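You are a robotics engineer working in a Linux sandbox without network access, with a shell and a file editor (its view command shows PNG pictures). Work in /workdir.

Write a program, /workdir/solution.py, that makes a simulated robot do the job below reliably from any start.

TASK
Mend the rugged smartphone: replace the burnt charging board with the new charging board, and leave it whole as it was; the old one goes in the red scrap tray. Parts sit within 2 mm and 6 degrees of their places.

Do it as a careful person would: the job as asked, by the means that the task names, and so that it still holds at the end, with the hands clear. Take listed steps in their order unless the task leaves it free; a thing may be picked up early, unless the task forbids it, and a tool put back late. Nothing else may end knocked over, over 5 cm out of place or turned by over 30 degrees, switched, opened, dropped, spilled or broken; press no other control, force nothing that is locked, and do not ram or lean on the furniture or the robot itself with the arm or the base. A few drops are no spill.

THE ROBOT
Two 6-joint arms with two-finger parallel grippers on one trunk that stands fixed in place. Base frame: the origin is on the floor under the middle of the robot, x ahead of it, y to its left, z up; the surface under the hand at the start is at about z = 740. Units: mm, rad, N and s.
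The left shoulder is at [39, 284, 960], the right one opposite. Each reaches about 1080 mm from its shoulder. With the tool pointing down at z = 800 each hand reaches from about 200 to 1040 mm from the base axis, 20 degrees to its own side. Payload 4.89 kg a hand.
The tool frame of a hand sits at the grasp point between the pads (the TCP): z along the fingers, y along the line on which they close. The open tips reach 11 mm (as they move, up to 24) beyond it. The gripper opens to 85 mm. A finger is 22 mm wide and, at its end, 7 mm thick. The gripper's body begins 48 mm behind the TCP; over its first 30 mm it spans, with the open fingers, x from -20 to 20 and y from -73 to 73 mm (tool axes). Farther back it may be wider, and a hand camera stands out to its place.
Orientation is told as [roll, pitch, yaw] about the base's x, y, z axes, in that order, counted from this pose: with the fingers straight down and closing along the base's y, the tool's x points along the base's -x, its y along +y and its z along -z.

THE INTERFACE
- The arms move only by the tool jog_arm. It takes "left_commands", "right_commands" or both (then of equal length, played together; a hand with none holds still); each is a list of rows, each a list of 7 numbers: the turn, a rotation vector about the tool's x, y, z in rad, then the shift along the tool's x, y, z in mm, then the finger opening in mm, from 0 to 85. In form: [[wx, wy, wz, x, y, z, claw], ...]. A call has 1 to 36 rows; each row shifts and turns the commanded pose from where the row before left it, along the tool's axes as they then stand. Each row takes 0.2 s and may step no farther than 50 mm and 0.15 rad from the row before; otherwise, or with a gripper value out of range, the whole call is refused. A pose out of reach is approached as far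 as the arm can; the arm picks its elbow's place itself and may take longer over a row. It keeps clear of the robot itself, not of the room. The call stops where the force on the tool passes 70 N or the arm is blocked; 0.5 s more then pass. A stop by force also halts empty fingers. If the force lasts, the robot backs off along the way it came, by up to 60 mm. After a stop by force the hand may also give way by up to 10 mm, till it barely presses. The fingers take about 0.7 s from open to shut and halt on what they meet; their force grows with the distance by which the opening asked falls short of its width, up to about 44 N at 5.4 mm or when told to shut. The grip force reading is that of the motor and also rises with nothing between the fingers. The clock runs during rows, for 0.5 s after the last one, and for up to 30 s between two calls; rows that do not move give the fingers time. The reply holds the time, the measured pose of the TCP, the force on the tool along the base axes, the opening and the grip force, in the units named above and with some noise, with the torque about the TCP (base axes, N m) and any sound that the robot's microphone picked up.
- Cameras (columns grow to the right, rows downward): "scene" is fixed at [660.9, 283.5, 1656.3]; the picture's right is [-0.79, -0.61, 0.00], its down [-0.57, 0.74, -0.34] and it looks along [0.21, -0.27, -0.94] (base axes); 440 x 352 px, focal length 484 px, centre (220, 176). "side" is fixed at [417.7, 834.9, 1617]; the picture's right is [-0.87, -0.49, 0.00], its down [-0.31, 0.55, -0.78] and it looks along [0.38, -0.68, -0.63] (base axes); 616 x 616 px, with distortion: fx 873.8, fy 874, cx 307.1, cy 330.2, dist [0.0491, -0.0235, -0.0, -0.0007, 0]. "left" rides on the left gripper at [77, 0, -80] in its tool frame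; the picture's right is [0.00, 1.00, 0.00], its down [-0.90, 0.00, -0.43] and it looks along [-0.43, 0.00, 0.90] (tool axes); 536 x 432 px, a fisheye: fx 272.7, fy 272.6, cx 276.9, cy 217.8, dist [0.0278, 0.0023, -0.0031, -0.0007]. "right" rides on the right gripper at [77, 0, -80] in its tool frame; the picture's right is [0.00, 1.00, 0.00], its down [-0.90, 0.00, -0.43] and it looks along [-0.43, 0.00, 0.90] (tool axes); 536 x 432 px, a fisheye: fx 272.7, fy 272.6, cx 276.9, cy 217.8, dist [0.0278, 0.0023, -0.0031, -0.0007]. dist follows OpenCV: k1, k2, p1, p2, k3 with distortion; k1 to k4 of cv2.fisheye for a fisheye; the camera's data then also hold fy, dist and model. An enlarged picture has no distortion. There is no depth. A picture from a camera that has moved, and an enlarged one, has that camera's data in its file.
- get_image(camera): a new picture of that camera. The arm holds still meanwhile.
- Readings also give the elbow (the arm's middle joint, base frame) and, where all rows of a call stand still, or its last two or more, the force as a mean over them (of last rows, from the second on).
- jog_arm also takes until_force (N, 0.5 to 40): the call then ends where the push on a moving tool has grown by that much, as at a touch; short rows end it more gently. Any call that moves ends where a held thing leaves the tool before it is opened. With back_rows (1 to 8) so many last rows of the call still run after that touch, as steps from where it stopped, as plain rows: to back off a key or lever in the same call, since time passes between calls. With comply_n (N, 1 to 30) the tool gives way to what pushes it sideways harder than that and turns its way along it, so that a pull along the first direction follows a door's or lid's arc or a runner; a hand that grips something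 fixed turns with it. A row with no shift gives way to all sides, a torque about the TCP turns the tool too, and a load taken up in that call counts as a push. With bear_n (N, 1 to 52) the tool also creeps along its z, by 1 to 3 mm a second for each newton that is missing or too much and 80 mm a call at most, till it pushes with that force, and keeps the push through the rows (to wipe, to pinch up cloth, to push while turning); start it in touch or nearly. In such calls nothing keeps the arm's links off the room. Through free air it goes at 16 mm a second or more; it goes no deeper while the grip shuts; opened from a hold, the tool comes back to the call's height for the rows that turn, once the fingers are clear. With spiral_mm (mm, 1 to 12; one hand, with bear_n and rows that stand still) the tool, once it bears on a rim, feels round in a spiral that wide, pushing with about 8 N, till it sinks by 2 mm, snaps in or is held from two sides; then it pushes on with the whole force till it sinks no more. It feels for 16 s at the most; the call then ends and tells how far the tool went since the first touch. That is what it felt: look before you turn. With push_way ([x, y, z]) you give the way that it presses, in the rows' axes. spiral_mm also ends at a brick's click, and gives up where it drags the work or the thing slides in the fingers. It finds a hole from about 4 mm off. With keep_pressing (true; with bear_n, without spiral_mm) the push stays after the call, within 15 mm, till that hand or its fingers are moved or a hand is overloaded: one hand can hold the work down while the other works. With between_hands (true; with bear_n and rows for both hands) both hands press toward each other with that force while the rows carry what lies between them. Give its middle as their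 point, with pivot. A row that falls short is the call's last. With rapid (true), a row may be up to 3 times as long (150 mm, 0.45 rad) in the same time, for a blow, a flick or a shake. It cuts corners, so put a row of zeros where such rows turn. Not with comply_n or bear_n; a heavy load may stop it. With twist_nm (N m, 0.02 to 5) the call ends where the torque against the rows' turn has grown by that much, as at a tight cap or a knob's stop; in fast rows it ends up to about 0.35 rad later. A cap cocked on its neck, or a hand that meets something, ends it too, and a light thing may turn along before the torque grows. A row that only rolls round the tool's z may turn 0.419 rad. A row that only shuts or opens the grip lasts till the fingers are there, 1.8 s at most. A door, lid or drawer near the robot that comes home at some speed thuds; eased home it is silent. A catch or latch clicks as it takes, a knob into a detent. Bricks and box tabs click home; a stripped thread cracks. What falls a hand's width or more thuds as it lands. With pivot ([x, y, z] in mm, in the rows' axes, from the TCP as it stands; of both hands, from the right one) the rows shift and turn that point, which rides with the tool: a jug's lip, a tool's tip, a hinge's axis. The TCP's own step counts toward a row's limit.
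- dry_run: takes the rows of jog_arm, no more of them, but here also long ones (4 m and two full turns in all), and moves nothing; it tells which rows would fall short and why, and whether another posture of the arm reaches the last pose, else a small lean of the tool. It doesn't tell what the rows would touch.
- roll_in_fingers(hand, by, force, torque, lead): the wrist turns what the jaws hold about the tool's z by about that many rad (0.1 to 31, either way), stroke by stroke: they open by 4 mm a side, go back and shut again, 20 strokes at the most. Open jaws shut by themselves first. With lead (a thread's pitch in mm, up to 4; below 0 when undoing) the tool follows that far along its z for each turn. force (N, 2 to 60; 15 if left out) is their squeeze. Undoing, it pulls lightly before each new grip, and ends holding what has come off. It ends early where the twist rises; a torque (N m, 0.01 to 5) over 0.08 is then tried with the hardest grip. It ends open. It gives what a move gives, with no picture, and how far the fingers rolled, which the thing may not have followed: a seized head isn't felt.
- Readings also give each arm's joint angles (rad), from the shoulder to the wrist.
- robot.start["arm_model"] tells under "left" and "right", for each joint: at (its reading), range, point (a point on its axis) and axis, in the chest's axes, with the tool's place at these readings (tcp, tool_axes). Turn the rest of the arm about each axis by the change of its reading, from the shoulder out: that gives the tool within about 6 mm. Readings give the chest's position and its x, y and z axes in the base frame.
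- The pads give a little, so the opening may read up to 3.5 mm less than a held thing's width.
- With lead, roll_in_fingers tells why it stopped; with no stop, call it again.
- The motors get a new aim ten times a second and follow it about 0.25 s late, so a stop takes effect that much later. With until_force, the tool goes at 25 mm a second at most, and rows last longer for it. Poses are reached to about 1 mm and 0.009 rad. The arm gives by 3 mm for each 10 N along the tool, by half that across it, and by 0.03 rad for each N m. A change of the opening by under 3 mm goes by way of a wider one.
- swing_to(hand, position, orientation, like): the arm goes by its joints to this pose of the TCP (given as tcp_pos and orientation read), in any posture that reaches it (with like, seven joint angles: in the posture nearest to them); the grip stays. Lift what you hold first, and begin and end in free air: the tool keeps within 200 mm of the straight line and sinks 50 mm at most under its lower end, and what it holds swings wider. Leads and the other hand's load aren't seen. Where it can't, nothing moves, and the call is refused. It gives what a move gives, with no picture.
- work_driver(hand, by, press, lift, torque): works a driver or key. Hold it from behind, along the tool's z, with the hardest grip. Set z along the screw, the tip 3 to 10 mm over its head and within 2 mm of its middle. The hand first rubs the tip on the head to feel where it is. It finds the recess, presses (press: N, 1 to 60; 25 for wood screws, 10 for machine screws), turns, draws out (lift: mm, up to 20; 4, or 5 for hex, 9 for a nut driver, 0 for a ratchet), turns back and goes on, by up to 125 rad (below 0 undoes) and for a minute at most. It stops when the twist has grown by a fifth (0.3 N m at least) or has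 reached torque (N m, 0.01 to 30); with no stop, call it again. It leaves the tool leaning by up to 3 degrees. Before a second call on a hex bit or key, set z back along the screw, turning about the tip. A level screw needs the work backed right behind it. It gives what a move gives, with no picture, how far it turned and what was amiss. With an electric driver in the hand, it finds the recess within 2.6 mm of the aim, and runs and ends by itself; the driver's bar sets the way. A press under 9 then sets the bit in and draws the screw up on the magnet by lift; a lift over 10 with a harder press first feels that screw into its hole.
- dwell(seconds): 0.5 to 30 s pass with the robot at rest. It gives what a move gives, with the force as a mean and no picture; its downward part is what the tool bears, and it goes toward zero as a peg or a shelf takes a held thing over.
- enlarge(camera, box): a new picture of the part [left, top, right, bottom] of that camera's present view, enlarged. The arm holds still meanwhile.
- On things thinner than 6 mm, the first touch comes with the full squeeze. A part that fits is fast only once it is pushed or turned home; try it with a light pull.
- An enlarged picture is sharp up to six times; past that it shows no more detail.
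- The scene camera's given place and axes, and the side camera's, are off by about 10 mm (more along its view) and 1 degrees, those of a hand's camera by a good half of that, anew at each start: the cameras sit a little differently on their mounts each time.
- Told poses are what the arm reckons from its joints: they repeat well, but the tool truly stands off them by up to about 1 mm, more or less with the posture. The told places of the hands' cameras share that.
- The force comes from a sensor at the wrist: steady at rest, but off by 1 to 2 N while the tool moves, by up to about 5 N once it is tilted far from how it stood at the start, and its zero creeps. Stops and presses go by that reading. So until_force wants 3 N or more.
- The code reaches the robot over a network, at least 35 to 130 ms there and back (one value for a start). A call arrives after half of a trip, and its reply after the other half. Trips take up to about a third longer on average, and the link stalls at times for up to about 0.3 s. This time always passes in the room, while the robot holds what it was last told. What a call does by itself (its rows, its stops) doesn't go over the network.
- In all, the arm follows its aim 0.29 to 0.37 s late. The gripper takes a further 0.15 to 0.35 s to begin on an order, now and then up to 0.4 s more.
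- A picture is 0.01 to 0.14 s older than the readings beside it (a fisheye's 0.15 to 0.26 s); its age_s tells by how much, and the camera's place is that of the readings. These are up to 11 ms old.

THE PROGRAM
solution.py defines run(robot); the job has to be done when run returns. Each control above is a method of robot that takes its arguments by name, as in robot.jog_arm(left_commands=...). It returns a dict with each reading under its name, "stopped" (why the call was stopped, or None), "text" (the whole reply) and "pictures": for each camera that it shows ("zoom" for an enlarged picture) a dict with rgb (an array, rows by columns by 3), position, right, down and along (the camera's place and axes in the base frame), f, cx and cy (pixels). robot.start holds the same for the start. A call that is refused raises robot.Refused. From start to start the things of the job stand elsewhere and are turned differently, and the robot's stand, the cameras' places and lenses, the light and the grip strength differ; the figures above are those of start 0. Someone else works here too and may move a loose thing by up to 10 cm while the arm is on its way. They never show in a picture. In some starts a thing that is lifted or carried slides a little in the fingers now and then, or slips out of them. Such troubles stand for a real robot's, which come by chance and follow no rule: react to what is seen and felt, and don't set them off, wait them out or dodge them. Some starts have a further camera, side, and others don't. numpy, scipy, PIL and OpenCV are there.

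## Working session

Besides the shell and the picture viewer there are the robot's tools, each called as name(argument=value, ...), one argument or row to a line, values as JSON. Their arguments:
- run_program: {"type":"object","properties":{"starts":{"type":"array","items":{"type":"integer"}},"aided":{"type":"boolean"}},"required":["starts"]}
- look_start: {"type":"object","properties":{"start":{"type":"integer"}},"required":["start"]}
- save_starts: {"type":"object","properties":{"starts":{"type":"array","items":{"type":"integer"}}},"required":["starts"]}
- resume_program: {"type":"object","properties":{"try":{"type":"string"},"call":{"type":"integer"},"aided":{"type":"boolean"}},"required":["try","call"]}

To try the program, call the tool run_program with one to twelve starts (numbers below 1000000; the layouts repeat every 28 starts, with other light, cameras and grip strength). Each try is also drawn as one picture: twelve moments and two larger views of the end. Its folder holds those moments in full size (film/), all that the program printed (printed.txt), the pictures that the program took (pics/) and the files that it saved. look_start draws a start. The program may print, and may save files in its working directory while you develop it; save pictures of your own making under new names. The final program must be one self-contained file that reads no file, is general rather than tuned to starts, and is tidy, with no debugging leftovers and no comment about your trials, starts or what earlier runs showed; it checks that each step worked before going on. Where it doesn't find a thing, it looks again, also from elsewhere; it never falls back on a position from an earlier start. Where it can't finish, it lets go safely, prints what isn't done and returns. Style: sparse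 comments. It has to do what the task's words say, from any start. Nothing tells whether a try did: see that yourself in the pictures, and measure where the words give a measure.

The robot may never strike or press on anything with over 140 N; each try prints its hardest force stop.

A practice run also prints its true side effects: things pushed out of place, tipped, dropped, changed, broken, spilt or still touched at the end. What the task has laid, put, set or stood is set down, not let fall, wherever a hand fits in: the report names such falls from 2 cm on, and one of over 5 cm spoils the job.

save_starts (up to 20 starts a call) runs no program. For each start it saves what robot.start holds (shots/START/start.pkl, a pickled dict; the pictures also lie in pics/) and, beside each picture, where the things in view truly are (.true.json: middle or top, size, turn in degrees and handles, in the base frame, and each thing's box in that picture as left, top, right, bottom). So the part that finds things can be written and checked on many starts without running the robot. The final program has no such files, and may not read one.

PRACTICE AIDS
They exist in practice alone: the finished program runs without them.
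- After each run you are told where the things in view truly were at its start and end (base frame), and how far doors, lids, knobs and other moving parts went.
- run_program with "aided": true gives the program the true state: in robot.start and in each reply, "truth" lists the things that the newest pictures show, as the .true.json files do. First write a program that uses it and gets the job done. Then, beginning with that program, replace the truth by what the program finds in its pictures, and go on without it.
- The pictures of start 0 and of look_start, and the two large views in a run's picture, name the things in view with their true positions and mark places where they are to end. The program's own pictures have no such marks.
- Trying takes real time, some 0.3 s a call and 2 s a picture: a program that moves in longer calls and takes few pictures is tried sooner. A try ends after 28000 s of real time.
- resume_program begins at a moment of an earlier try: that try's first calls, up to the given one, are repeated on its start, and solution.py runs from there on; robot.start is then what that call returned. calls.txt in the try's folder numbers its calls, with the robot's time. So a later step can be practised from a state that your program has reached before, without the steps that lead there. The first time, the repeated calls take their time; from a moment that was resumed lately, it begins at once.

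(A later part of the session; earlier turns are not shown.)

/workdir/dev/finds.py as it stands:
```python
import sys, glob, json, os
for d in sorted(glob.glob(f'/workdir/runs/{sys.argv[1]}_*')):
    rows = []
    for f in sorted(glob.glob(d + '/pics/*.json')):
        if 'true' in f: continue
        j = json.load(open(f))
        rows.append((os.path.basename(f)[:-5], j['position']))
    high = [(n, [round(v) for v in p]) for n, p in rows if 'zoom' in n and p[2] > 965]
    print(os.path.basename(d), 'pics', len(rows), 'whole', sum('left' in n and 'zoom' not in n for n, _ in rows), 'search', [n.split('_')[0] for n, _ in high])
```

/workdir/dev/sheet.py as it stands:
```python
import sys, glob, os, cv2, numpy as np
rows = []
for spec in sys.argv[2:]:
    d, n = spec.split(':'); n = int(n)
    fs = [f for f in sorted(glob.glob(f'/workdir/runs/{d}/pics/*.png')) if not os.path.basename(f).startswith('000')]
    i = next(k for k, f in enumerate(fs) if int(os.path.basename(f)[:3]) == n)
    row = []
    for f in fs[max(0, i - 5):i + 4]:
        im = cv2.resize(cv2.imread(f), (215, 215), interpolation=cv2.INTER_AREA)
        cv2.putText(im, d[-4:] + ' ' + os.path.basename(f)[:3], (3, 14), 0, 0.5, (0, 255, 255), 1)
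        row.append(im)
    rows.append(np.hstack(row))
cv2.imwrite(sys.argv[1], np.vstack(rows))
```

View /workdir/tmp/s2.png

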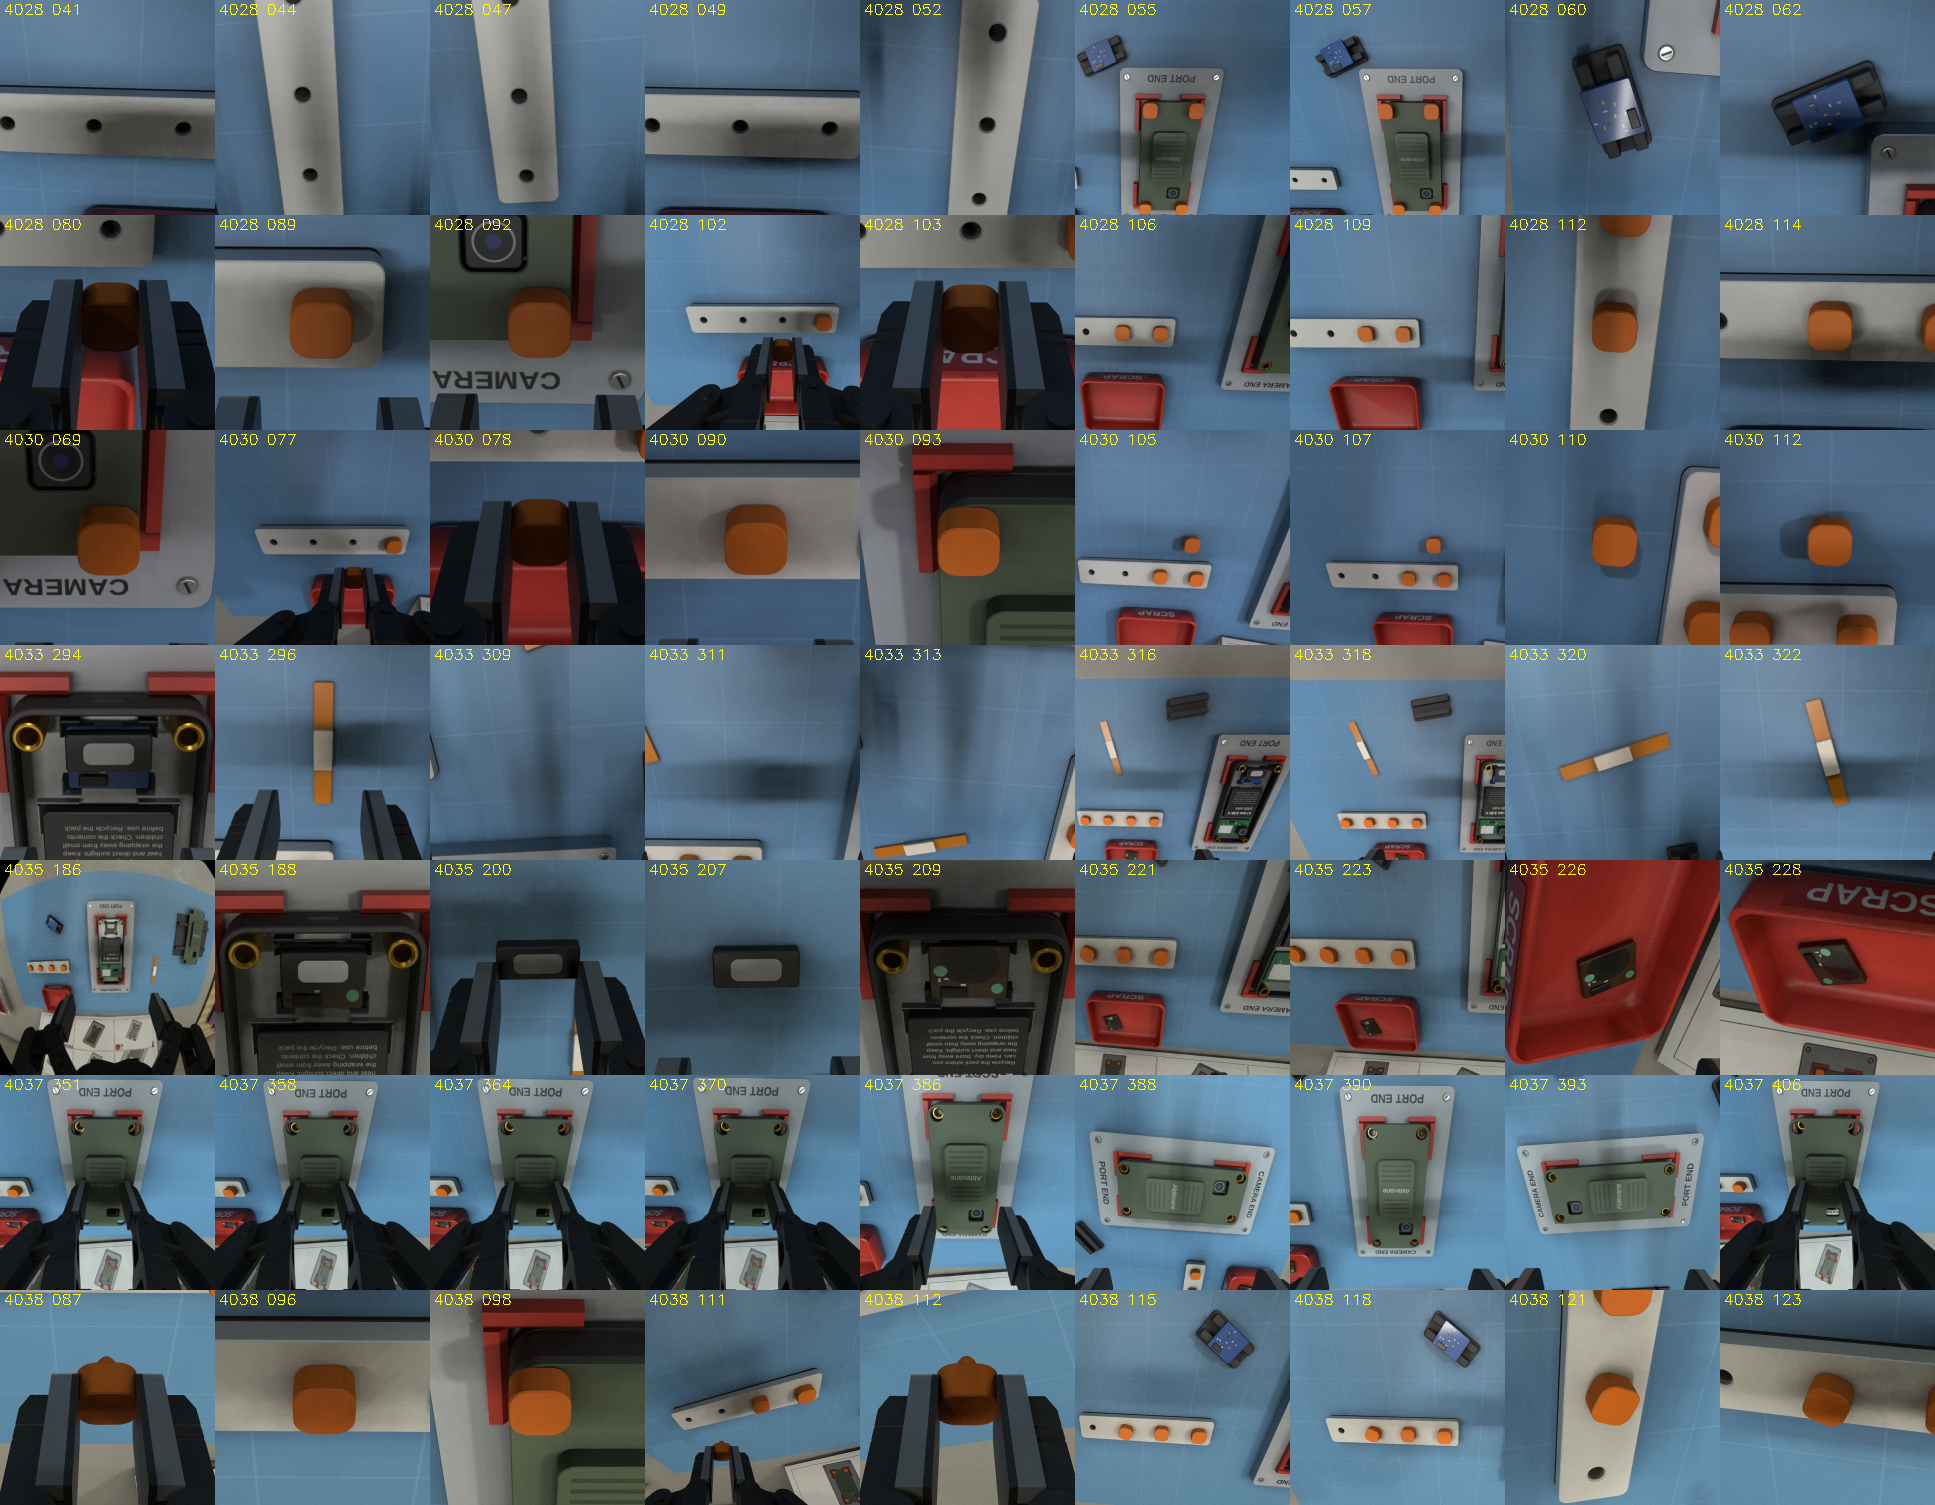

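run_program(
  starts=[4041,4042,4047,4055,5123,17777,31415,99999,250001,444444,654321,820004],
  aided=false,
)

```text
start 4041: the program ran to its end; ended at 585 s after 386 calls; force stops 0; side effects: none; picture: runs/039_start4041/film.png
truly, at the start (base frame, mm): charging board middle [867.0, 109.0, 753.0], turned -94.0 degrees; back cover middle [887.0, 200.0, 774.0], turned -90.0 degrees; rugged phone frame middle [887.0, 200.0, 763.0], turned -90.0 degrees; camera module middle [928.0, 212.0, 768.0], turned -90.0 degrees; corner guard middle [947.0, 223.0, 774.0], turned -90.0 degrees; corner guard middle [947.0, 177.0, 774.0], turned -90.0 degrees; corner guard middle [827.0, 223.0, 774.0], turned -90.0 degrees; corner guard middle [827.0, 177.0, 774.0], turned -90.0 degrees; red scrap tray top [723.0, 159.0, 744.0], turned -96.0 degrees; scrap tray middle [723.0, 159.0, 752.0], turned -96.0 degrees; cover rest middle [847.0, 445.0, 745.0], turned -90.0 degrees
truly, at the end (base frame, mm): phone battery middle [881.0, 200.0, 761.0], turned -90.0 degrees; charging board middle [838.0, 200.0, 762.0], turned -91.0 degrees; back cover middle [887.0, 200.0, 774.0], turned -90.0 degrees; rugged phone frame middle [887.0, 200.0, 763.0], turned -90.0 degrees; main board middle [926.0, 200.0, 761.0], turned -90.0 degrees; camera module middle [928.0, 212.0, 768.0], turned -90.0 degrees; loudspeaker middle [834.0, 200.0, 766.0], turned -90.0 degrees; link cable middle [880.0, 195.0, 767.0], turned -90.0 degrees; corner guard middle [947.0, 223.0, 774.0], turned -90.0 degrees; corner guard middle [947.0, 177.0, 774.0], turned -90.0 degrees; corner guard middle [827.0, 223.0, 774.0], turned -90.0 degrees; corner guard middle [827.0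, 177.0, 774.0], turned -90.0 degrees; burnt charging board middle [724.0, 159.0, 746.0], turned -86.0 degrees; red scrap tray top [723.0, 159.0, 744.0], turned -96.0 degrees; spares rest middle [867.0, 109.0, 745.0], turned -94.0 degrees; pin block middle [922.0, 9.0, 745.0], turned -90.0 degrees
Done: the new charging board is in, the phone is closed and the burnt board is in the scrap tray.

start 4042: the program ran to its end; ended at 660 s after 396 calls; force stops 0; side effects: none; picture: runs/039_start4042/film.png
truly, at the start (base frame, mm): charging board middle [657.0, 33.0, 753.0], turned -66.0 degrees; back cover middle [837.0, 100.0, 774.0], turned -90.0 degrees; rugged phone frame middle [837.0, 100.0, 763.0], turned -90.0 degrees; camera module middle [878.0, 112.0, 768.0], turned -90.0 degrees; corner guard middle [897.0, 123.0, 774.0], turned -90.0 degrees; corner guard middle [897.0, 77.0, 774.0], turned -90.0 degrees; corner guard middle [777.0, 123.0, 774.0], turned -90.0 degrees; corner guard middle [777.0, 77.0, 774.0], turned -90.0 degrees; red scrap tray top [962.0, -70.0, 744.0], turned -90.0 degrees; spares rest middle [657.0, 33.0, 745.0], turned -66.0 degrees; pin block middle [872.0, -90.0, 745.0], turned -90.0 degrees; yellow lead middle [731.0, -467.0, 742.0]; cover rest middle [797.0, 345.0, 745.0], turned -90.0 degrees; yellow small plug middle [849.0, -444.0, 744.0], turned -90.0 degrees
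truly, at the end (base frame, mm): phone battery middle [831.0, 100.0, 761.0], turned -90.0 degrees; charging board middle [788.0, 100.0, 762.0], turned -90.0 degrees; back cover middle [837.0, 100.0, 774.0], turned -90.0 degrees; rugged phone frame middle [837.0, 100.0, 763.0], turned -90.0 degrees; main board middle [876.0, 100.0, 761.0], turned -90.0 degrees; camera module middle [878.0, 112.0, 768.0], turned -90.0 degrees; loudspeaker middle [784.0, 100.0, 766.0], turned -90.0 degrees; link cable middle [830.0, 95.0, 767.0], turned -90.0 degrees; corner guard middle [897.0, 123.0, 774.0], turned -90.0 degrees; corner guard middle [897.0, 77.0, 774.0], turned -90.0 degrees; corner guard middle [777.0, 123.0, 774.0], turned -90.0 degrees; corner guard middle [777.0, 77.0, 774.0], turned -90.0 degrees; burnt charging board middle [962.0, -70.0, 746.0], turned -100.0 degrees; red scrap tray top [962.0, -70.0, 744.0], turned -90.0 degrees; scrap tray middle [962.0, -70.0, 752.0], turned -90.0 degrees; pin block middle [872.0, -90.0, 745.0], turned -90.0 degrees
Done: the new charging board is in, the phone is closed and the burnt board is in the scrap tray.

start 4047: the program ran to its end; ended at 693 s after 453 calls; force stops 0; side effects: none; picture: runs/039_start4047/film.png
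truly, at the start (base frame, mm): charging board middle [616.0, -2.0, 753.0], turned -56.0 degrees; back cover middle [787.0, 100.0, 774.0], turned -90.0 degrees; rugged phone frame middle [787.0, 100.0, 763.0], turned -90.0 degrees; camera module middle [828.0, 112.0, 768.0], turned -90.0 degrees; corner guard middle [847.0, 123.0, 774.0], turned -90.0 degrees; corner guard middle [847.0, 77.0, 774.0], turned -90.0 degrees; corner guard middle [727.0, 123.0, 774.0], turned -90.0 degrees; corner guard middle [727.0, 77.0, 774.0], turned -90.0 degrees; red scrap tray top [912.0, -70.0, 744.0], turned -90.0 degrees; spares rest middle [616.0, -2.0, 745.0], turned -56.0 degrees; pin block middle [822.0, -90.0, 745.0], turned -90.0 degrees; cover rest middle [747.0, 345.0, 745.0], turned -90.0 degrees; yellow lead middle [681.0, -467.0, 742.0]; scrap tray middle [912.0, -70.0, 752.0], turned -90.0 degrees; yellow small plug middle [799.0, -444.0, 744.0], turned -90.0 degrees
truly, at the end (base frame, mm): phone battery middle [781.0, 100.0, 761.0], turned -90.0 degrees; charging board middle [738.0, 100.0, 762.0], turned -90.0 degrees; back cover middle [787.0, 100.0, 774.0], turned -90.0 degrees; rugged phone frame middle [787.0, 100.0, 763.0], turned -90.0 degrees; main board middle [826.0, 100.0, 761.0], turned -90.0 degrees; camera module middle [828.0, 112.0, 768.0], turned -90.0 degrees; loudspeaker middle [734.0, 100.0, 766.0], turned -90.0 degrees; link cable middle [780.0, 95.0, 767.0], turned -90.0 degrees; corner guard middle [847.0, 123.0, 774.0], turned -91.0 degrees; corner guard middle [847.0, 77.0, 774.0], turned -90.0 degrees; corner guard middle [727.0, 123.0, 774.0], turned -90.0 degrees; corner guard middle [727.0, 77.0, 774.0], turned -90.0 degrees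; burnt charging board middle [911.0, -70.0, 746.0], turned -90.0 degrees; red scrap tray top [912.0, -70.0, 744.0], turned -90.0 degrees; scrap tray middle [912.0, -70.0, 752.0], turned -90.0 degrees; pin block middle [822.0, -90.0, 745.0], turned -90.0 degrees
Done: the new charging board is in, the phone is closed and the burnt board is in the scrap tray.

start 4055: the program ran to its end; ended at 634 s after 401 calls; force stops 0; side effects: none; picture: runs/039_start4055/film.png
truly, at the start (base frame, mm): charging board middle [719.0, 0.0, 753.0], turned -84.0 degrees; back cover middle [837.0, 100.0, 774.0], turned -90.0 degrees; rugged phone frame middle [837.0, 100.0, 763.0], turned -90.0 degrees; camera module middle [878.0, 112.0, 768.0], turned -90.0 degrees; corner guard middle [897.0, 123.0, 774.0], turned -90.0 degrees; corner guard middle [897.0, 77.0, 774.0], turned -90.0 degrees; corner guard middle [777.0, 123.0, 774.0], turned -90.0 degrees; corner guard middle [777.0, 77.0, 774.0], turned -90.0 degrees; red scrap tray top [962.0, -70.0, 744.0], turned -90.0 degrees; spares rest middle [719.0, 0.0, 745.0], turned -84.0 degrees; pin block middle [872.0, -90.0, 745.0], turned -90.0 degrees; yellow lead middle [731.0, -467.0, 742.0]; cover rest middle [797.0, 345.0, 745.0], turned -90.0 degrees; yellow small plug middle [849.0, -444.0, 744.0], turned -90.0 degrees; scrap tray middle [962.0, -70.0, 752.0], turned -90.0 degrees; yellow wide plug middle [849.0, -492.0, 744.0], turned -90.0 degrees
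truly, at the end (base frame, mm): phone battery middle [831.0, 100.0, 761.0], turned -90.0 degrees; charging board middle [788.0, 100.0, 762.0], turned -90.0 degrees; back cover middle [837.0, 100.0, 774.0], turned -90.0 degrees; rugged phone frame middle [837.0, 100.0, 763.0], turned -90.0 degrees; main board middle [876.0, 100.0, 761.0], turned -90.0 degrees; camera module middle [878.0, 112.0, 768.0], turned -90.0 degrees; loudspeaker middle [784.0, 100.0, 766.0], turned -90.0 degrees; link cable middle [830.0, 95.0, 767.0], turned -90.0 degrees; corner guard middle [897.0, 123.0, 774.0], turned -90.0 degrees; corner guard middle [897.0, 77.0, 774.0], turned -91.0 degrees; corner guard middle [777.0, 123.0, 774.0], turned -90.0 degrees; corner guard middle [777.0, 77.0, 774.0], turned -90.0 degrees; burnt charging board middle [962.0, -71.0, 746.0], turned -100.0 degrees; red scrap tray top [962.0, -70.0, 744.0], turned -90.0 degrees; scrap tray middle [962.0, -70.0, 752.0], turned -90.0 degrees; pin block middle [872.0, -90.0, 745.0], turned -90.0 degrees
Done: the new charging board is in, the phone is closed and the burnt board is in the scrap tray.

start 5123: the program ran to its end; ended at 587 s after 378 calls; force stops 0; side effects: none; picture: runs/039_start5123/film.png
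truly, at the start (base frame, mm): charging board middle [655.0, -109.0, 753.0], turned -63.0 degrees; back cover middle [787.0, 50.0, 774.0], turned -90.0 degrees; rugged phone frame middle [787.0, 50.0, 763.0], turned -90.0 degrees; camera module middle [828.0, 62.0, 768.0], turned -90.0 degrees; corner guard middle [847.0, 73.0, 774.0], turned -90.0 degrees; corner guard middle [847.0, 27.0, 774.0], turned -90.0 degrees; corner guard middle [727.0, 73.0, 774.0], turned -90.0 degrees; corner guard middle [727.0, 27.0, 774.0], turned -90.0 degrees; red scrap tray top [912.0, -120.0, 744.0], turned -90.0 degrees; cover rest middle [747.0, 295.0, 745.0], turned -90.0 degrees; yellow lead middle [681.0, -517.0, 742.0]; yellow small plug middle [799.0, -494.0, 744.0], turned -90.0 degrees; spares rest middle [655.0, -109.0, 745.0], turned -63.0 degrees; pin block middle [822.0, -140.0, 745.0], turned -90.0 degrees; yellow wide plug middle [799.0, -542.0, 744.0], turned -90.0 degrees; loan phone middle [926.0, -455.0, 773.0], turned -90.0 degrees
truly, at the end (base frame, mm): phone battery middle [781.0, 50.0, 761.0], turned -90.0 degrees; charging board middle [738.0, 50.0, 762.0], turned -90.0 degrees; back cover middle [787.0, 50.0, 774.0], turned -90.0 degrees; rugged phone frame middle [787.0, 50.0, 763.0], turned -90.0 degrees; main board middle [826.0, 50.0, 761.0], turned -90.0 degrees; camera module middle [828.0, 62.0, 768.0], turned -90.0 degrees; loudspeaker middle [734.0, 50.0, 766.0], turned -90.0 degrees; link cable middle [780.0, 45.0, 767.0], turned -90.0 degrees; corner guard middle [847.0, 73.0, 774.0], turned -90.0 degrees; corner guard middle [847.0, 27.0, 774.0], turned -90.0 degrees; corner guard middle [727.0, 73.0, 774.0], turned -90.0 degrees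; corner guard middle [727.0, 27.0, 774.0], turned -90.0 degrees; burnt charging board middle [912.0, -121.0, 746.0], turned -100.0 degrees; red scrap tray top [912.0, -120.0, 744.0], turned -90.0 degrees; scrap tray middle [912.0, -120.0, 752.0], turned -90.0 degrees; pin block middle [822.0, -140.0, 745.0], turned -90.0 degrees
Done: the new charging board is in, the phone is closed and the burnt board is in the scrap tray.

start 17777: the program ran to its end; ended at 601 s after 387 calls; force stops 0; side effects: none; picture: runs/039_start17777/film.png
truly, at the start (base frame, mm): charging board middle [592.0, -31.0, 753.0], turned -64.0 degrees; back cover middle [787.0, 0.0, 774.0], turned -90.0 degrees; rugged phone frame middle [787.0, 0.0, 763.0], turned -90.0 degrees; camera module middle [828.0, 12.0, 768.0], turned -90.0 degrees; corner guard middle [847.0, 23.0, 774.0], turned -90.0 degrees; corner guard middle [847.0, -23.0, 774.0], turned -90.0 degrees; corner guard middle [727.0, 23.0, 774.0], turned -90.0 degrees; corner guard middle [727.0, -23.0, 774.0], turned -90.0 degrees; red scrap tray top [912.0, -170.0, 744.0], turned -90.0 degrees; spares rest middle [592.0, -31.0, 745.0], turned -64.0 degrees; cover rest middle [747.0, 245.0, 745.0], turned -90.0 degrees; pin block middle [822.0, -190.0, 745.0], turned -90.0 degrees
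truly, at the end (base frame, mm): phone battery middle [781.0, 0.0, 761.0], turned -90.0 degrees; charging board middle [738.0, 0.0, 762.0], turned -90.0 degrees; back cover middle [787.0, 0.0, 774.0], turned -90.0 degrees; rugged phone frame middle [787.0, 0.0, 763.0], turned -90.0 degrees; main board middle [825.0, 0.0, 761.0], turned -90.0 degrees; camera module middle [828.0, 12.0, 768.0], turned -90.0 degrees; loudspeaker middle [733.0, 0.0, 766.0], turned -90.0 degrees; link cable middle [780.0, -5.0, 767.0], turned -90.0 degrees; corner guard middle [847.0, 23.0, 774.0], turned -90.0 degrees; corner guard middle [847.0, -23.0, 774.0], turned -90.0 degrees; corner guard middle [727.0, 23.0, 774.0], turned -91.0 degrees; corner guard middle [727.0, -23.0, 774.0], turned -91.0 degrees; burnt charging board middle [911.0, -170.0, 746.0], turned -121.0 degrees; red scrap tray top [912.0, -170.0, 744.0], turned -90.0 degrees; scrap tray middle [912.0, -170.0, 752.0], turned -90.0 degrees; pin block middle [822.0, -191.0, 745.0], turned -90.0 degrees
Done: the new charging board is in, the phone is closed and the burnt board is in the scrap tray.

start 31415: the program ran to its end; ended at 567 s after 352 calls; force stops 0; side effects: none; picture: runs/039_start31415/film.png
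truly, at the start (base frame, mm): charging board middle [655.0, -109.0, 753.0], turned -63.0 degrees; back cover middle [787.0, 50.0, 774.0], turned -90.0 degrees; rugged phone frame middle [787.0, 50.0, 763.0], turned -90.0 degrees; camera module middle [828.0, 62.0, 768.0], turned -90.0 degrees; corner guard middle [847.0, 73.0, 774.0], turned -90.0 degrees; corner guard middle [847.0, 27.0, 774.0], turned -90.0 degrees; corner guard middle [727.0, 73.0, 774.0], turned -90.0 degrees; corner guard middle [727.0, 27.0, 774.0], turned -90.0 degrees; red scrap tray top [912.0, -120.0, 744.0], turned -90.0 degrees; cover rest middle [747.0, 295.0, 745.0], turned -90.0 degrees; spares rest middle [655.0, -109.0, 745.0], turned -63.0 degrees; pin block middle [822.0, -140.0, 745.0], turned -90.0 degrees; yellow lead middle [681.0, -517.0, 742.0]; yellow small plug middle [799.0, -494.0, 744.0], turned -90.0 degrees; scrap tray middle [912.0, -120.0, 752.0], turned -90.0 degrees; loan phone middle [926.0, -455.0, 773.0], turned -90.0 degrees
truly, at the end (base frame, mm): phone battery middle [781.0, 50.0, 761.0], turned -90.0 degrees; charging board middle [738.0, 50.0, 762.0], turned -90.0 degrees; back cover middle [787.0, 50.0, 774.0], turned -90.0 degrees; rugged phone frame middle [787.0, 50.0, 763.0], turned -90.0 degrees; main board middle [826.0, 50.0, 761.0], turned -90.0 degrees; camera module middle [828.0, 62.0, 768.0], turned -90.0 degrees; loudspeaker middle [734.0, 50.0, 766.0], turned -90.0 degrees; link cable middle [780.0, 45.0, 767.0], turned -90.0 degrees; corner guard middle [847.0, 73.0, 774.0], turned -90.0 degrees; corner guard middle [847.0, 27.0, 774.0], turned -90.0 degrees; corner guard middle [727.0, 73.0, 774.0], turned -90.0 degrees; corner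 guard middle [727.0, 27.0, 774.0], turned -90.0 degrees; burnt charging board middle [912.0, -120.0, 746.0], turned -100.0 degrees; red scrap tray top [912.0, -120.0, 744.0], turned -90.0 degrees; scrap tray middle [912.0, -120.0, 752.0], turned -90.0 degrees; pin block middle [822.0, -140.0, 745.0], turned -90.0 degrees
Done: the new charging board is in, the phone is closed and the burnt board is in the scrap tray.

start 99999: the program ran to its end; ended at 571 s after 396 calls; force stops 0; side effects: none; picture: runs/039_start99999/film.png
truly, at the start (base frame, mm): charging board middle [746.0, -70.0, 753.0], turned -52.0 degrees; back cover middle [787.0, 100.0, 774.0], turned -90.0 degrees; rugged phone frame middle [787.0, 100.0, 763.0], turned -90.0 degrees; camera module middle [828.0, 112.0, 768.0], turned -90.0 degrees; corner guard middle [847.0, 123.0, 774.0], turned -90.0 degrees; corner guard middle [847.0, 77.0, 774.0], turned -90.0 degrees; corner guard middle [727.0, 123.0, 774.0], turned -90.0 degrees; corner guard middle [727.0, 77.0, 774.0], turned -90.0 degrees; red scrap tray top [912.0, -70.0, 744.0], turned -90.0 degrees; cover rest middle [747.0, 345.0, 745.0], turned -90.0 degrees; yellow lead middle [681.0, -467.0, 742.0]; spares rest middle [746.0, -70.0, 745.0], turned -52.0 degrees; yellow small plug middle [799.0, -444.0, 744.0], turned -90.0 degrees; pin block middle [822.0, -90.0, 745.0], turned -90.0 degrees; yellow wide plug middle [799.0, -492.0, 744.0], turned -90.0 degrees; loan phone middle [926.0, -405.0, 773.0], turned -90.0 degrees
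truly, at the end (base frame, mm): phone battery middle [781.0, 100.0, 761.0], turned -90.0 degrees; charging board middle [738.0, 100.0, 762.0], turned -90.0 degrees; back cover middle [787.0, 100.0, 774.0], turned -90.0 degrees; rugged phone frame middle [787.0, 100.0, 763.0], turned -90.0 degrees; main board middle [826.0, 100.0, 761.0], turned -90.0 degrees; camera module middle [828.0, 112.0, 768.0], turned -90.0 degrees; loudspeaker middle [734.0, 100.0, 766.0], turned -90.0 degrees; link cable middle [780.0, 95.0, 767.0], turned -90.0 degrees; corner guard middle [847.0, 123.0, 774.0], turned -90.0 degrees; corner guard middle [847.0, 77.0, 774.0], turned -91.0 degrees; corner guard middle [727.0, 123.0, 774.0], turned -90.0 degrees; corner guard middle [727.0, 77.0, 774.0], turned -91.0 degrees; burnt charging board middle [911.0, -71.0, 746.0], turned -90.0 degrees; red scrap tray top [912.0, -70.0, 744.0], turned -90.0 degrees; scrap tray middle [912.0, -70.0, 752.0], turned -90.0 degrees; pin block middle [822.0, -90.0, 745.0], turned -90.0 degrees
Done: the new charging board is in, the phone is closed and the burnt board is in the scrap tray.

start 250001: the program ran to its end; ended at 566 s after 383 calls; force stops 0; side effects: none; picture: runs/039_start250001/film.png
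truly, at the start (base frame, mm): charging board middle [715.0, -2.0, 753.0], turned -112.0 degrees; back cover middle [787.0, 150.0, 774.0], turned -90.0 degrees; rugged phone frame middle [787.0, 150.0, 763.0], turned -90.0 degrees; camera module middle [828.0, 162.0, 768.0], turned -90.0 degrees; corner guard middle [847.0, 173.0, 774.0], turned -90.0 degrees; corner guard middle [847.0, 127.0, 774.0], turned -90.0 degrees; corner guard middle [727.0, 173.0, 774.0], turned -90.0 degrees; corner guard middle [727.0, 127.0, 774.0], turned -90.0 degrees; red scrap tray top [912.0, -20.0, 744.0], turned -90.0 degrees; cover rest middle [747.0, 395.0, 745.0], turned -90.0 degrees; yellow lead middle [681.0, -417.0, 742.0]; spares rest middle [715.0, -2.0, 745.0], turned -112.0 degrees; yellow small plug middle [799.0, -394.0, 744.0], turned -90.0 degrees; pin block middle [822.0, -40.0, 745.0], turned -90.0 degrees; yellow wide plug middle [799.0, -442.0, 744.0], turned -90.0 degrees; loan phone middle [926.0, -355.0, 773.0], turned -90.0 degrees
truly, at the end (base frame, mm): phone battery middle [781.0, 150.0, 761.0], turned -90.0 degrees; charging board middle [738.0, 150.0, 762.0], turned -90.0 degrees; back cover middle [787.0, 150.0, 774.0], turned -90.0 degrees; rugged phone frame middle [787.0, 150.0, 763.0], turned -90.0 degrees; main board middle [826.0, 150.0, 761.0], turned -90.0 degrees; camera module middle [828.0, 162.0, 768.0], turned -90.0 degrees; loudspeaker middle [734.0, 150.0, 766.0], turned -90.0 degrees; link cable middle [780.0, 145.0, 767.0], turned -90.0 degrees; corner guard middle [847.0, 173.0, 774.0], turned -90.0 degrees; corner guard middle [847.0, 127.0, 774.0], turned -90.0 degrees; corner guard middle [727.0, 173.0, 774.0], turned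 -90.0 degrees; corner guard middle [727.0, 127.0, 774.0], turned -90.0 degrees; burnt charging board middle [912.0, -20.0, 746.0], turned -90.0 degrees; red scrap tray top [912.0, -20.0, 744.0], turned -90.0 degrees; scrap tray middle [912.0, -20.0, 752.0], turned -90.0 degrees; pin block middle [822.0, -40.0, 745.0], turned -90.0 degrees
Done: the new charging board is in, the phone is closed and the burnt board is in the scrap tray.

start 444444: the program ran to its end; ended at 641 s after 425 calls; force stops 0; side effects: none; picture: runs/039_start444444/film.png
truly, at the start (base frame, mm): charging board middle [736.0, -25.0, 753.0], turned -55.0 degrees; back cover middle [787.0, 100.0, 774.0], turned -90.0 degrees; rugged phone frame middle [787.0, 100.0, 763.0], turned -90.0 degrees; camera module middle [828.0, 112.0, 768.0], turned -90.0 degrees; corner guard middle [847.0, 123.0, 774.0], turned -90.0 degrees; corner guard middle [847.0, 77.0, 774.0], turned -90.0 degrees; corner guard middle [727.0, 123.0, 774.0], turned -90.0 degrees; corner guard middle [727.0, 77.0, 774.0], turned -90.0 degrees; red scrap tray top [912.0, -70.0, 744.0], turned -90.0 degrees; pin block middle [822.0, -90.0, 745.0], turned -90.0 degrees; yellow lead middle [681.0, -467.0, 742.0]; cover rest middle [747.0, 345.0, 745.0], turned -90.0 degrees; yellow small plug middle [799.0, -444.0, 744.0], turned -90.0 degrees; spares rest middle [736.0, -25.0, 745.0], turned -55.0 degrees; loan phone middle [926.0, -405.0, 773.0], turned -90.0 degrees; yellow wide plug middle [799.0, -492.0, 744.0], turned -90.0 degrees
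truly, at the end (base frame, mm): phone battery middle [781.0, 100.0, 761.0], turned -90.0 degrees; charging board middle [738.0, 100.0, 762.0], turned -90.0 degrees; back cover middle [787.0, 100.0, 774.0], turned -90.0 degrees; rugged phone frame middle [787.0, 100.0, 763.0], turned -90.0 degrees; main board middle [826.0, 100.0, 761.0], turned -90.0 degrees; camera module middle [828.0, 112.0, 768.0], turned -90.0 degrees; loudspeaker middle [734.0, 100.0, 766.0], turned -90.0 degrees; link cable middle [780.0, 95.0, 767.0], turned -90.0 degrees; corner guard middle [847.0, 123.0, 774.0], turned -90.0 degrees; corner guard middle [847.0, 77.0, 774.0], turned -90.0 degrees; corner guard middle [727.0, 123.0, 774.0], turned -90.0 degrees; corner guard middle [727.0, 77.0, 774.0], turned -90.0 degrees; burnt charging board middle [912.0, -70.0, 746.0], turned -90.0 degrees; red scrap tray top [912.0, -70.0, 744.0], turned -90.0 degrees; spares rest middle [736.0, -25.0, 745.0], turned -55.0 degrees; scrap tray middle [912.0, -70.0, 752.0], turned -90.0 degrees
Done: the new charging board is in, the phone is closed and the burnt board is in the scrap tray.

start 654321: the program ran to its end; ended at 615 s after 389 calls; force stops 0; side effects: none; picture: runs/039_start654321/film.png
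truly, at the start (base frame, mm): charging board middle [715.0, -2.0, 753.0], turned -112.0 degrees; back cover middle [787.0, 150.0, 774.0], turned -90.0 degrees; rugged phone frame middle [787.0, 150.0, 763.0], turned -90.0 degrees; camera module middle [828.0, 162.0, 768.0], turned -90.0 degrees; corner guard middle [847.0, 173.0, 774.0], turned -90.0 degrees; corner guard middle [847.0, 127.0, 774.0], turned -90.0 degrees; corner guard middle [727.0, 173.0, 774.0], turned -90.0 degrees; corner guard middle [727.0, 127.0, 774.0], turned -90.0 degrees; red scrap tray top [912.0, -20.0, 744.0], turned -90.0 degrees; spares rest middle [715.0, -2.0, 745.0], turned -112.0 degrees; yellow lead middle [681.0, -417.0, 742.0]; pin block middle [822.0, -40.0, 745.0], turned -90.0 degrees; cover rest middle [747.0, 395.0, 745.0], turned -90.0 degrees; yellow small plug middle [799.0, -394.0, 744.0], turned -90.0 degrees; yellow wide plug middle [799.0, -442.0, 744.0], turned -90.0 degrees; scrap tray middle [912.0, -20.0, 752.0], turned -90.0 degrees
truly, at the end (base frame, mm): phone battery middle [781.0, 150.0, 761.0], turned -90.0 degrees; charging board middle [738.0, 150.0, 762.0], turned -90.0 degrees; back cover middle [787.0, 150.0, 774.0], turned -90.0 degrees; rugged phone frame middle [787.0, 150.0, 763.0], turned -90.0 degrees; main board middle [826.0, 150.0, 761.0], turned -90.0 degrees; camera module middle [828.0, 162.0, 768.0], turned -90.0 degrees; loudspeaker middle [734.0, 150.0, 766.0], turned -90.0 degrees; link cable middle [780.0, 145.0, 767.0], turned -90.0 degrees; corner guard middle [847.0, 173.0, 774.0], turned -91.0 degrees; corner guard middle [847.0, 127.0, 774.0], turned -91.0 degrees; corner guard middle [727.0, 173.0, 774.0], turned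 -90.0 degrees; corner guard middle [727.0, 127.0, 774.0], turned -91.0 degrees; burnt charging board middle [911.0, -20.0, 746.0], turned -90.0 degrees; red scrap tray top [912.0, -20.0, 744.0], turned -90.0 degrees; scrap tray middle [912.0, -20.0, 752.0], turned -90.0 degrees; pin block middle [822.0, -41.0, 745.0], turned -90.0 degrees
Done: the new charging board is in, the phone is closed and the burnt board is in the scrap tray.

start 820004: the program ran to its end; ended at 599 s after 358 calls; force stops 0; side effects: none; picture: runs/039_start820004/film.png
truly, at the start (base frame, mm): charging board middle [677.0, 26.0, 753.0], turned -67.0 degrees; back cover middle [787.0, 100.0, 774.0], turned -90.0 degrees; rugged phone frame middle [787.0, 100.0, 763.0], turned -90.0 degrees; camera module middle [828.0, 112.0, 768.0], turned -90.0 degrees; corner guard middle [847.0, 123.0, 774.0], turned -90.0 degrees; corner guard middle [847.0, 77.0, 774.0], turned -90.0 degrees; corner guard middle [727.0, 123.0, 774.0], turned -90.0 degrees; corner guard middle [727.0, 77.0, 774.0], turned -90.0 degrees; red scrap tray top [912.0, -70.0, 744.0], turned -90.0 degrees; yellow lead middle [681.0, -467.0, 742.0]; yellow small plug middle [799.0, -444.0, 744.0], turned -90.0 degrees; pin block middle [822.0, -90.0, 745.0], turned -90.0 degrees; yellow wide plug middle [799.0, -492.0, 744.0], turned -90.0 degrees; loan phone middle [926.0, -405.0, 773.0], turned -90.0 degrees; spares rest middle [677.0, 26.0, 745.0], turned -67.0 degrees; cover rest middle [747.0, 345.0, 745.0], turned -90.0 degrees
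truly, at the end (base frame, mm): phone battery middle [781.0, 100.0, 761.0], turned -90.0 degrees; charging board middle [738.0, 100.0, 762.0], turned -90.0 degrees; back cover middle [787.0, 100.0, 774.0], turned -90.0 degrees; rugged phone frame middle [787.0, 100.0, 763.0], turned -90.0 degrees; main board middle [826.0, 100.0, 761.0], turned -90.0 degrees; camera module middle [828.0, 112.0, 768.0], turned -90.0 degrees; loudspeaker middle [734.0, 100.0, 766.0], turned -90.0 degrees; link cable middle [780.0, 95.0, 767.0], turned -90.0 degrees; corner guard middle [847.0, 123.0, 774.0], turned -89.0 degrees; corner guard middle [847.0, 77.0, 774.0], turned -90.0 degrees; corner guard middle [727.0, 123.0, 774.0], turned -90.0 degrees; corner guard middle [727.0, 77.0, 774.0], turned -90.0 degrees; burnt charging board middle [912.0, -70.0, 746.0], turned -90.0 degrees; red scrap tray top [912.0, -70.0, 744.0], turned -90.0 degrees; scrap tray middle [912.0, -70.0, 752.0], turned -90.0 degrees; pin block middle [822.0, -90.0, 745.0], turned -90.0 degrees
Done: the new charging board is in, the phone is closed and the burnt board is in the scrap tray.
```

```bash
cd /workdir; python3 dev/finds.py 039; for d in runs/037_* runs/038_* runs/039_*; do cmp -s solution.py $d/solution.py || echo "differs $d"; done; grep -nE "open\(|truth|pickle|imwrite|sleep" solution.py
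specs=$(python3 dev/finds.py 039 | python3 -c "
import sys,ast
for l in sys.stdin:
    s=ast.literal_eval(l[l.index('['):]); last=-99
    for n in map(int,s):
        if n-last>5: print(l.split()[0]+':'+str(n))
        last=n
"); echo $specs; python3 dev/sheet.py tmp/s3.png $specs
```

```text
039_start17777 pics 80 whole 7 search []
039_start250001 pics 78 whole 7 search []
039_start31415 pics 77 whole 7 search []
039_start4041 pics 80 whole 8 search []
039_start4042 pics 89 whole 7 search []
039_start4047 pics 92 whole 7 search ['380', '382', '384']
039_start4055 pics 83 whole 7 search []
039_start444444 pics 89 whole 7 search ['328', '330']
039_start5123 pics 80 whole 7 search []
039_start654321 pics 87 whole 7 search ['344', '347']
039_start820004 pics 83 whole 7 search ['055', '057']
039_start99999 pics 78 whole 7 search []
039_start4047:380 039_start444444:328 039_start654321:344 039_start820004:55
```

View /workdir/tmp/s3.png

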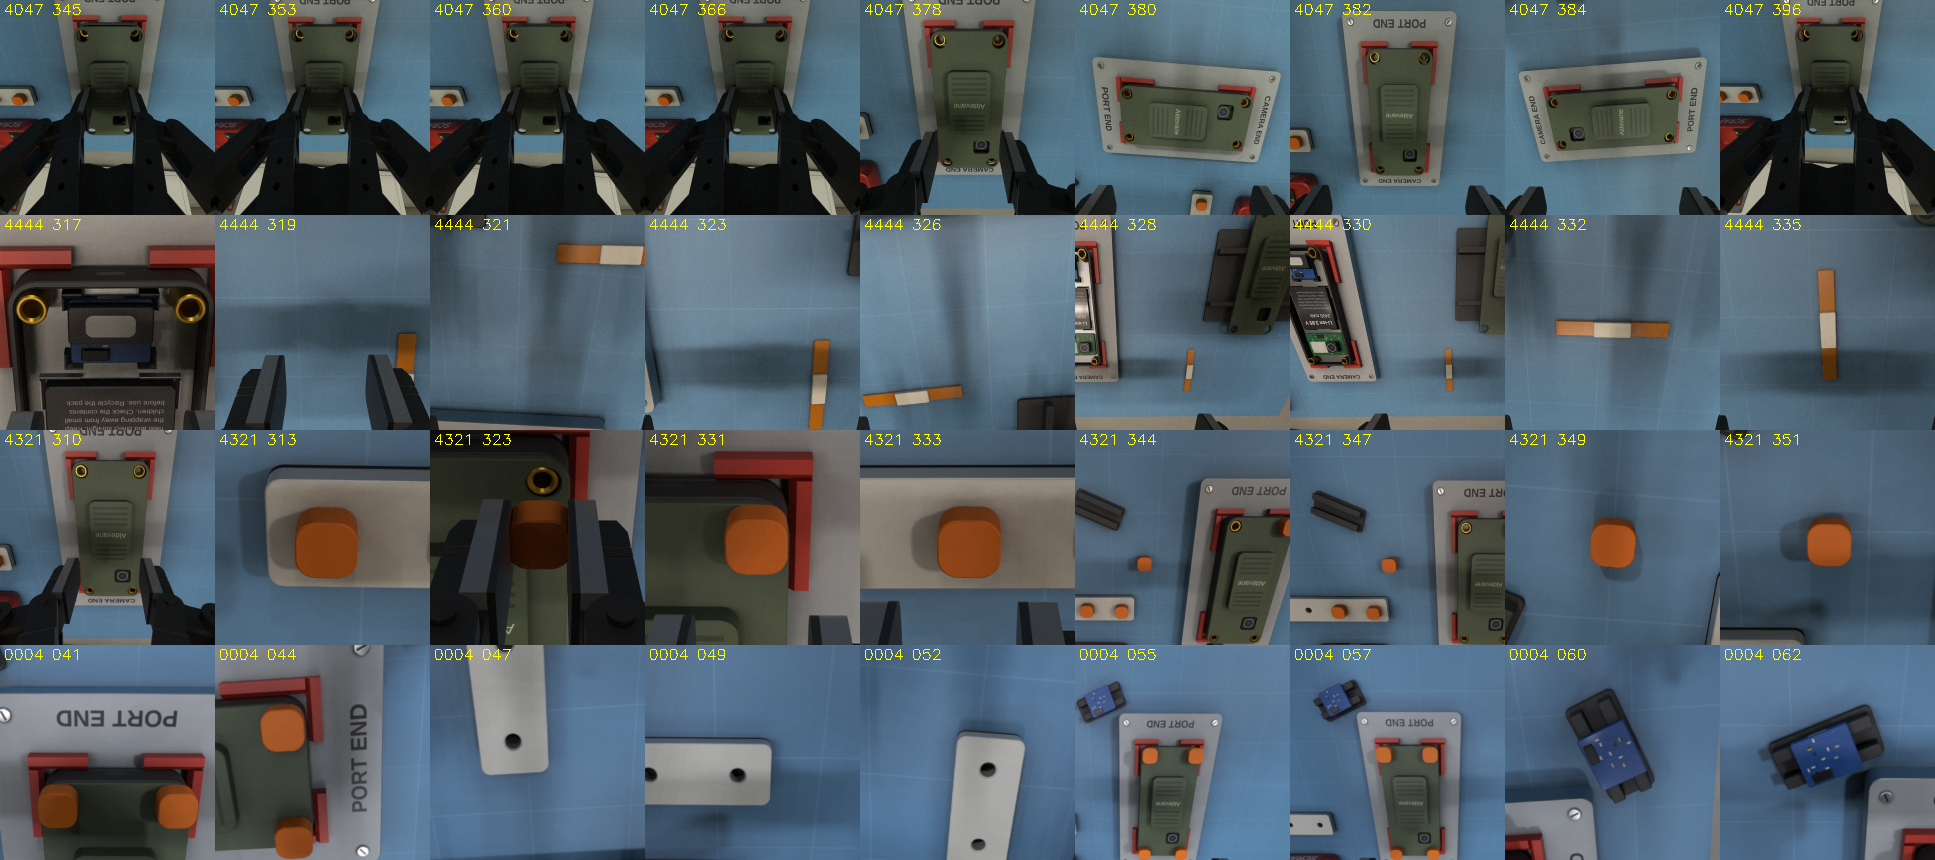

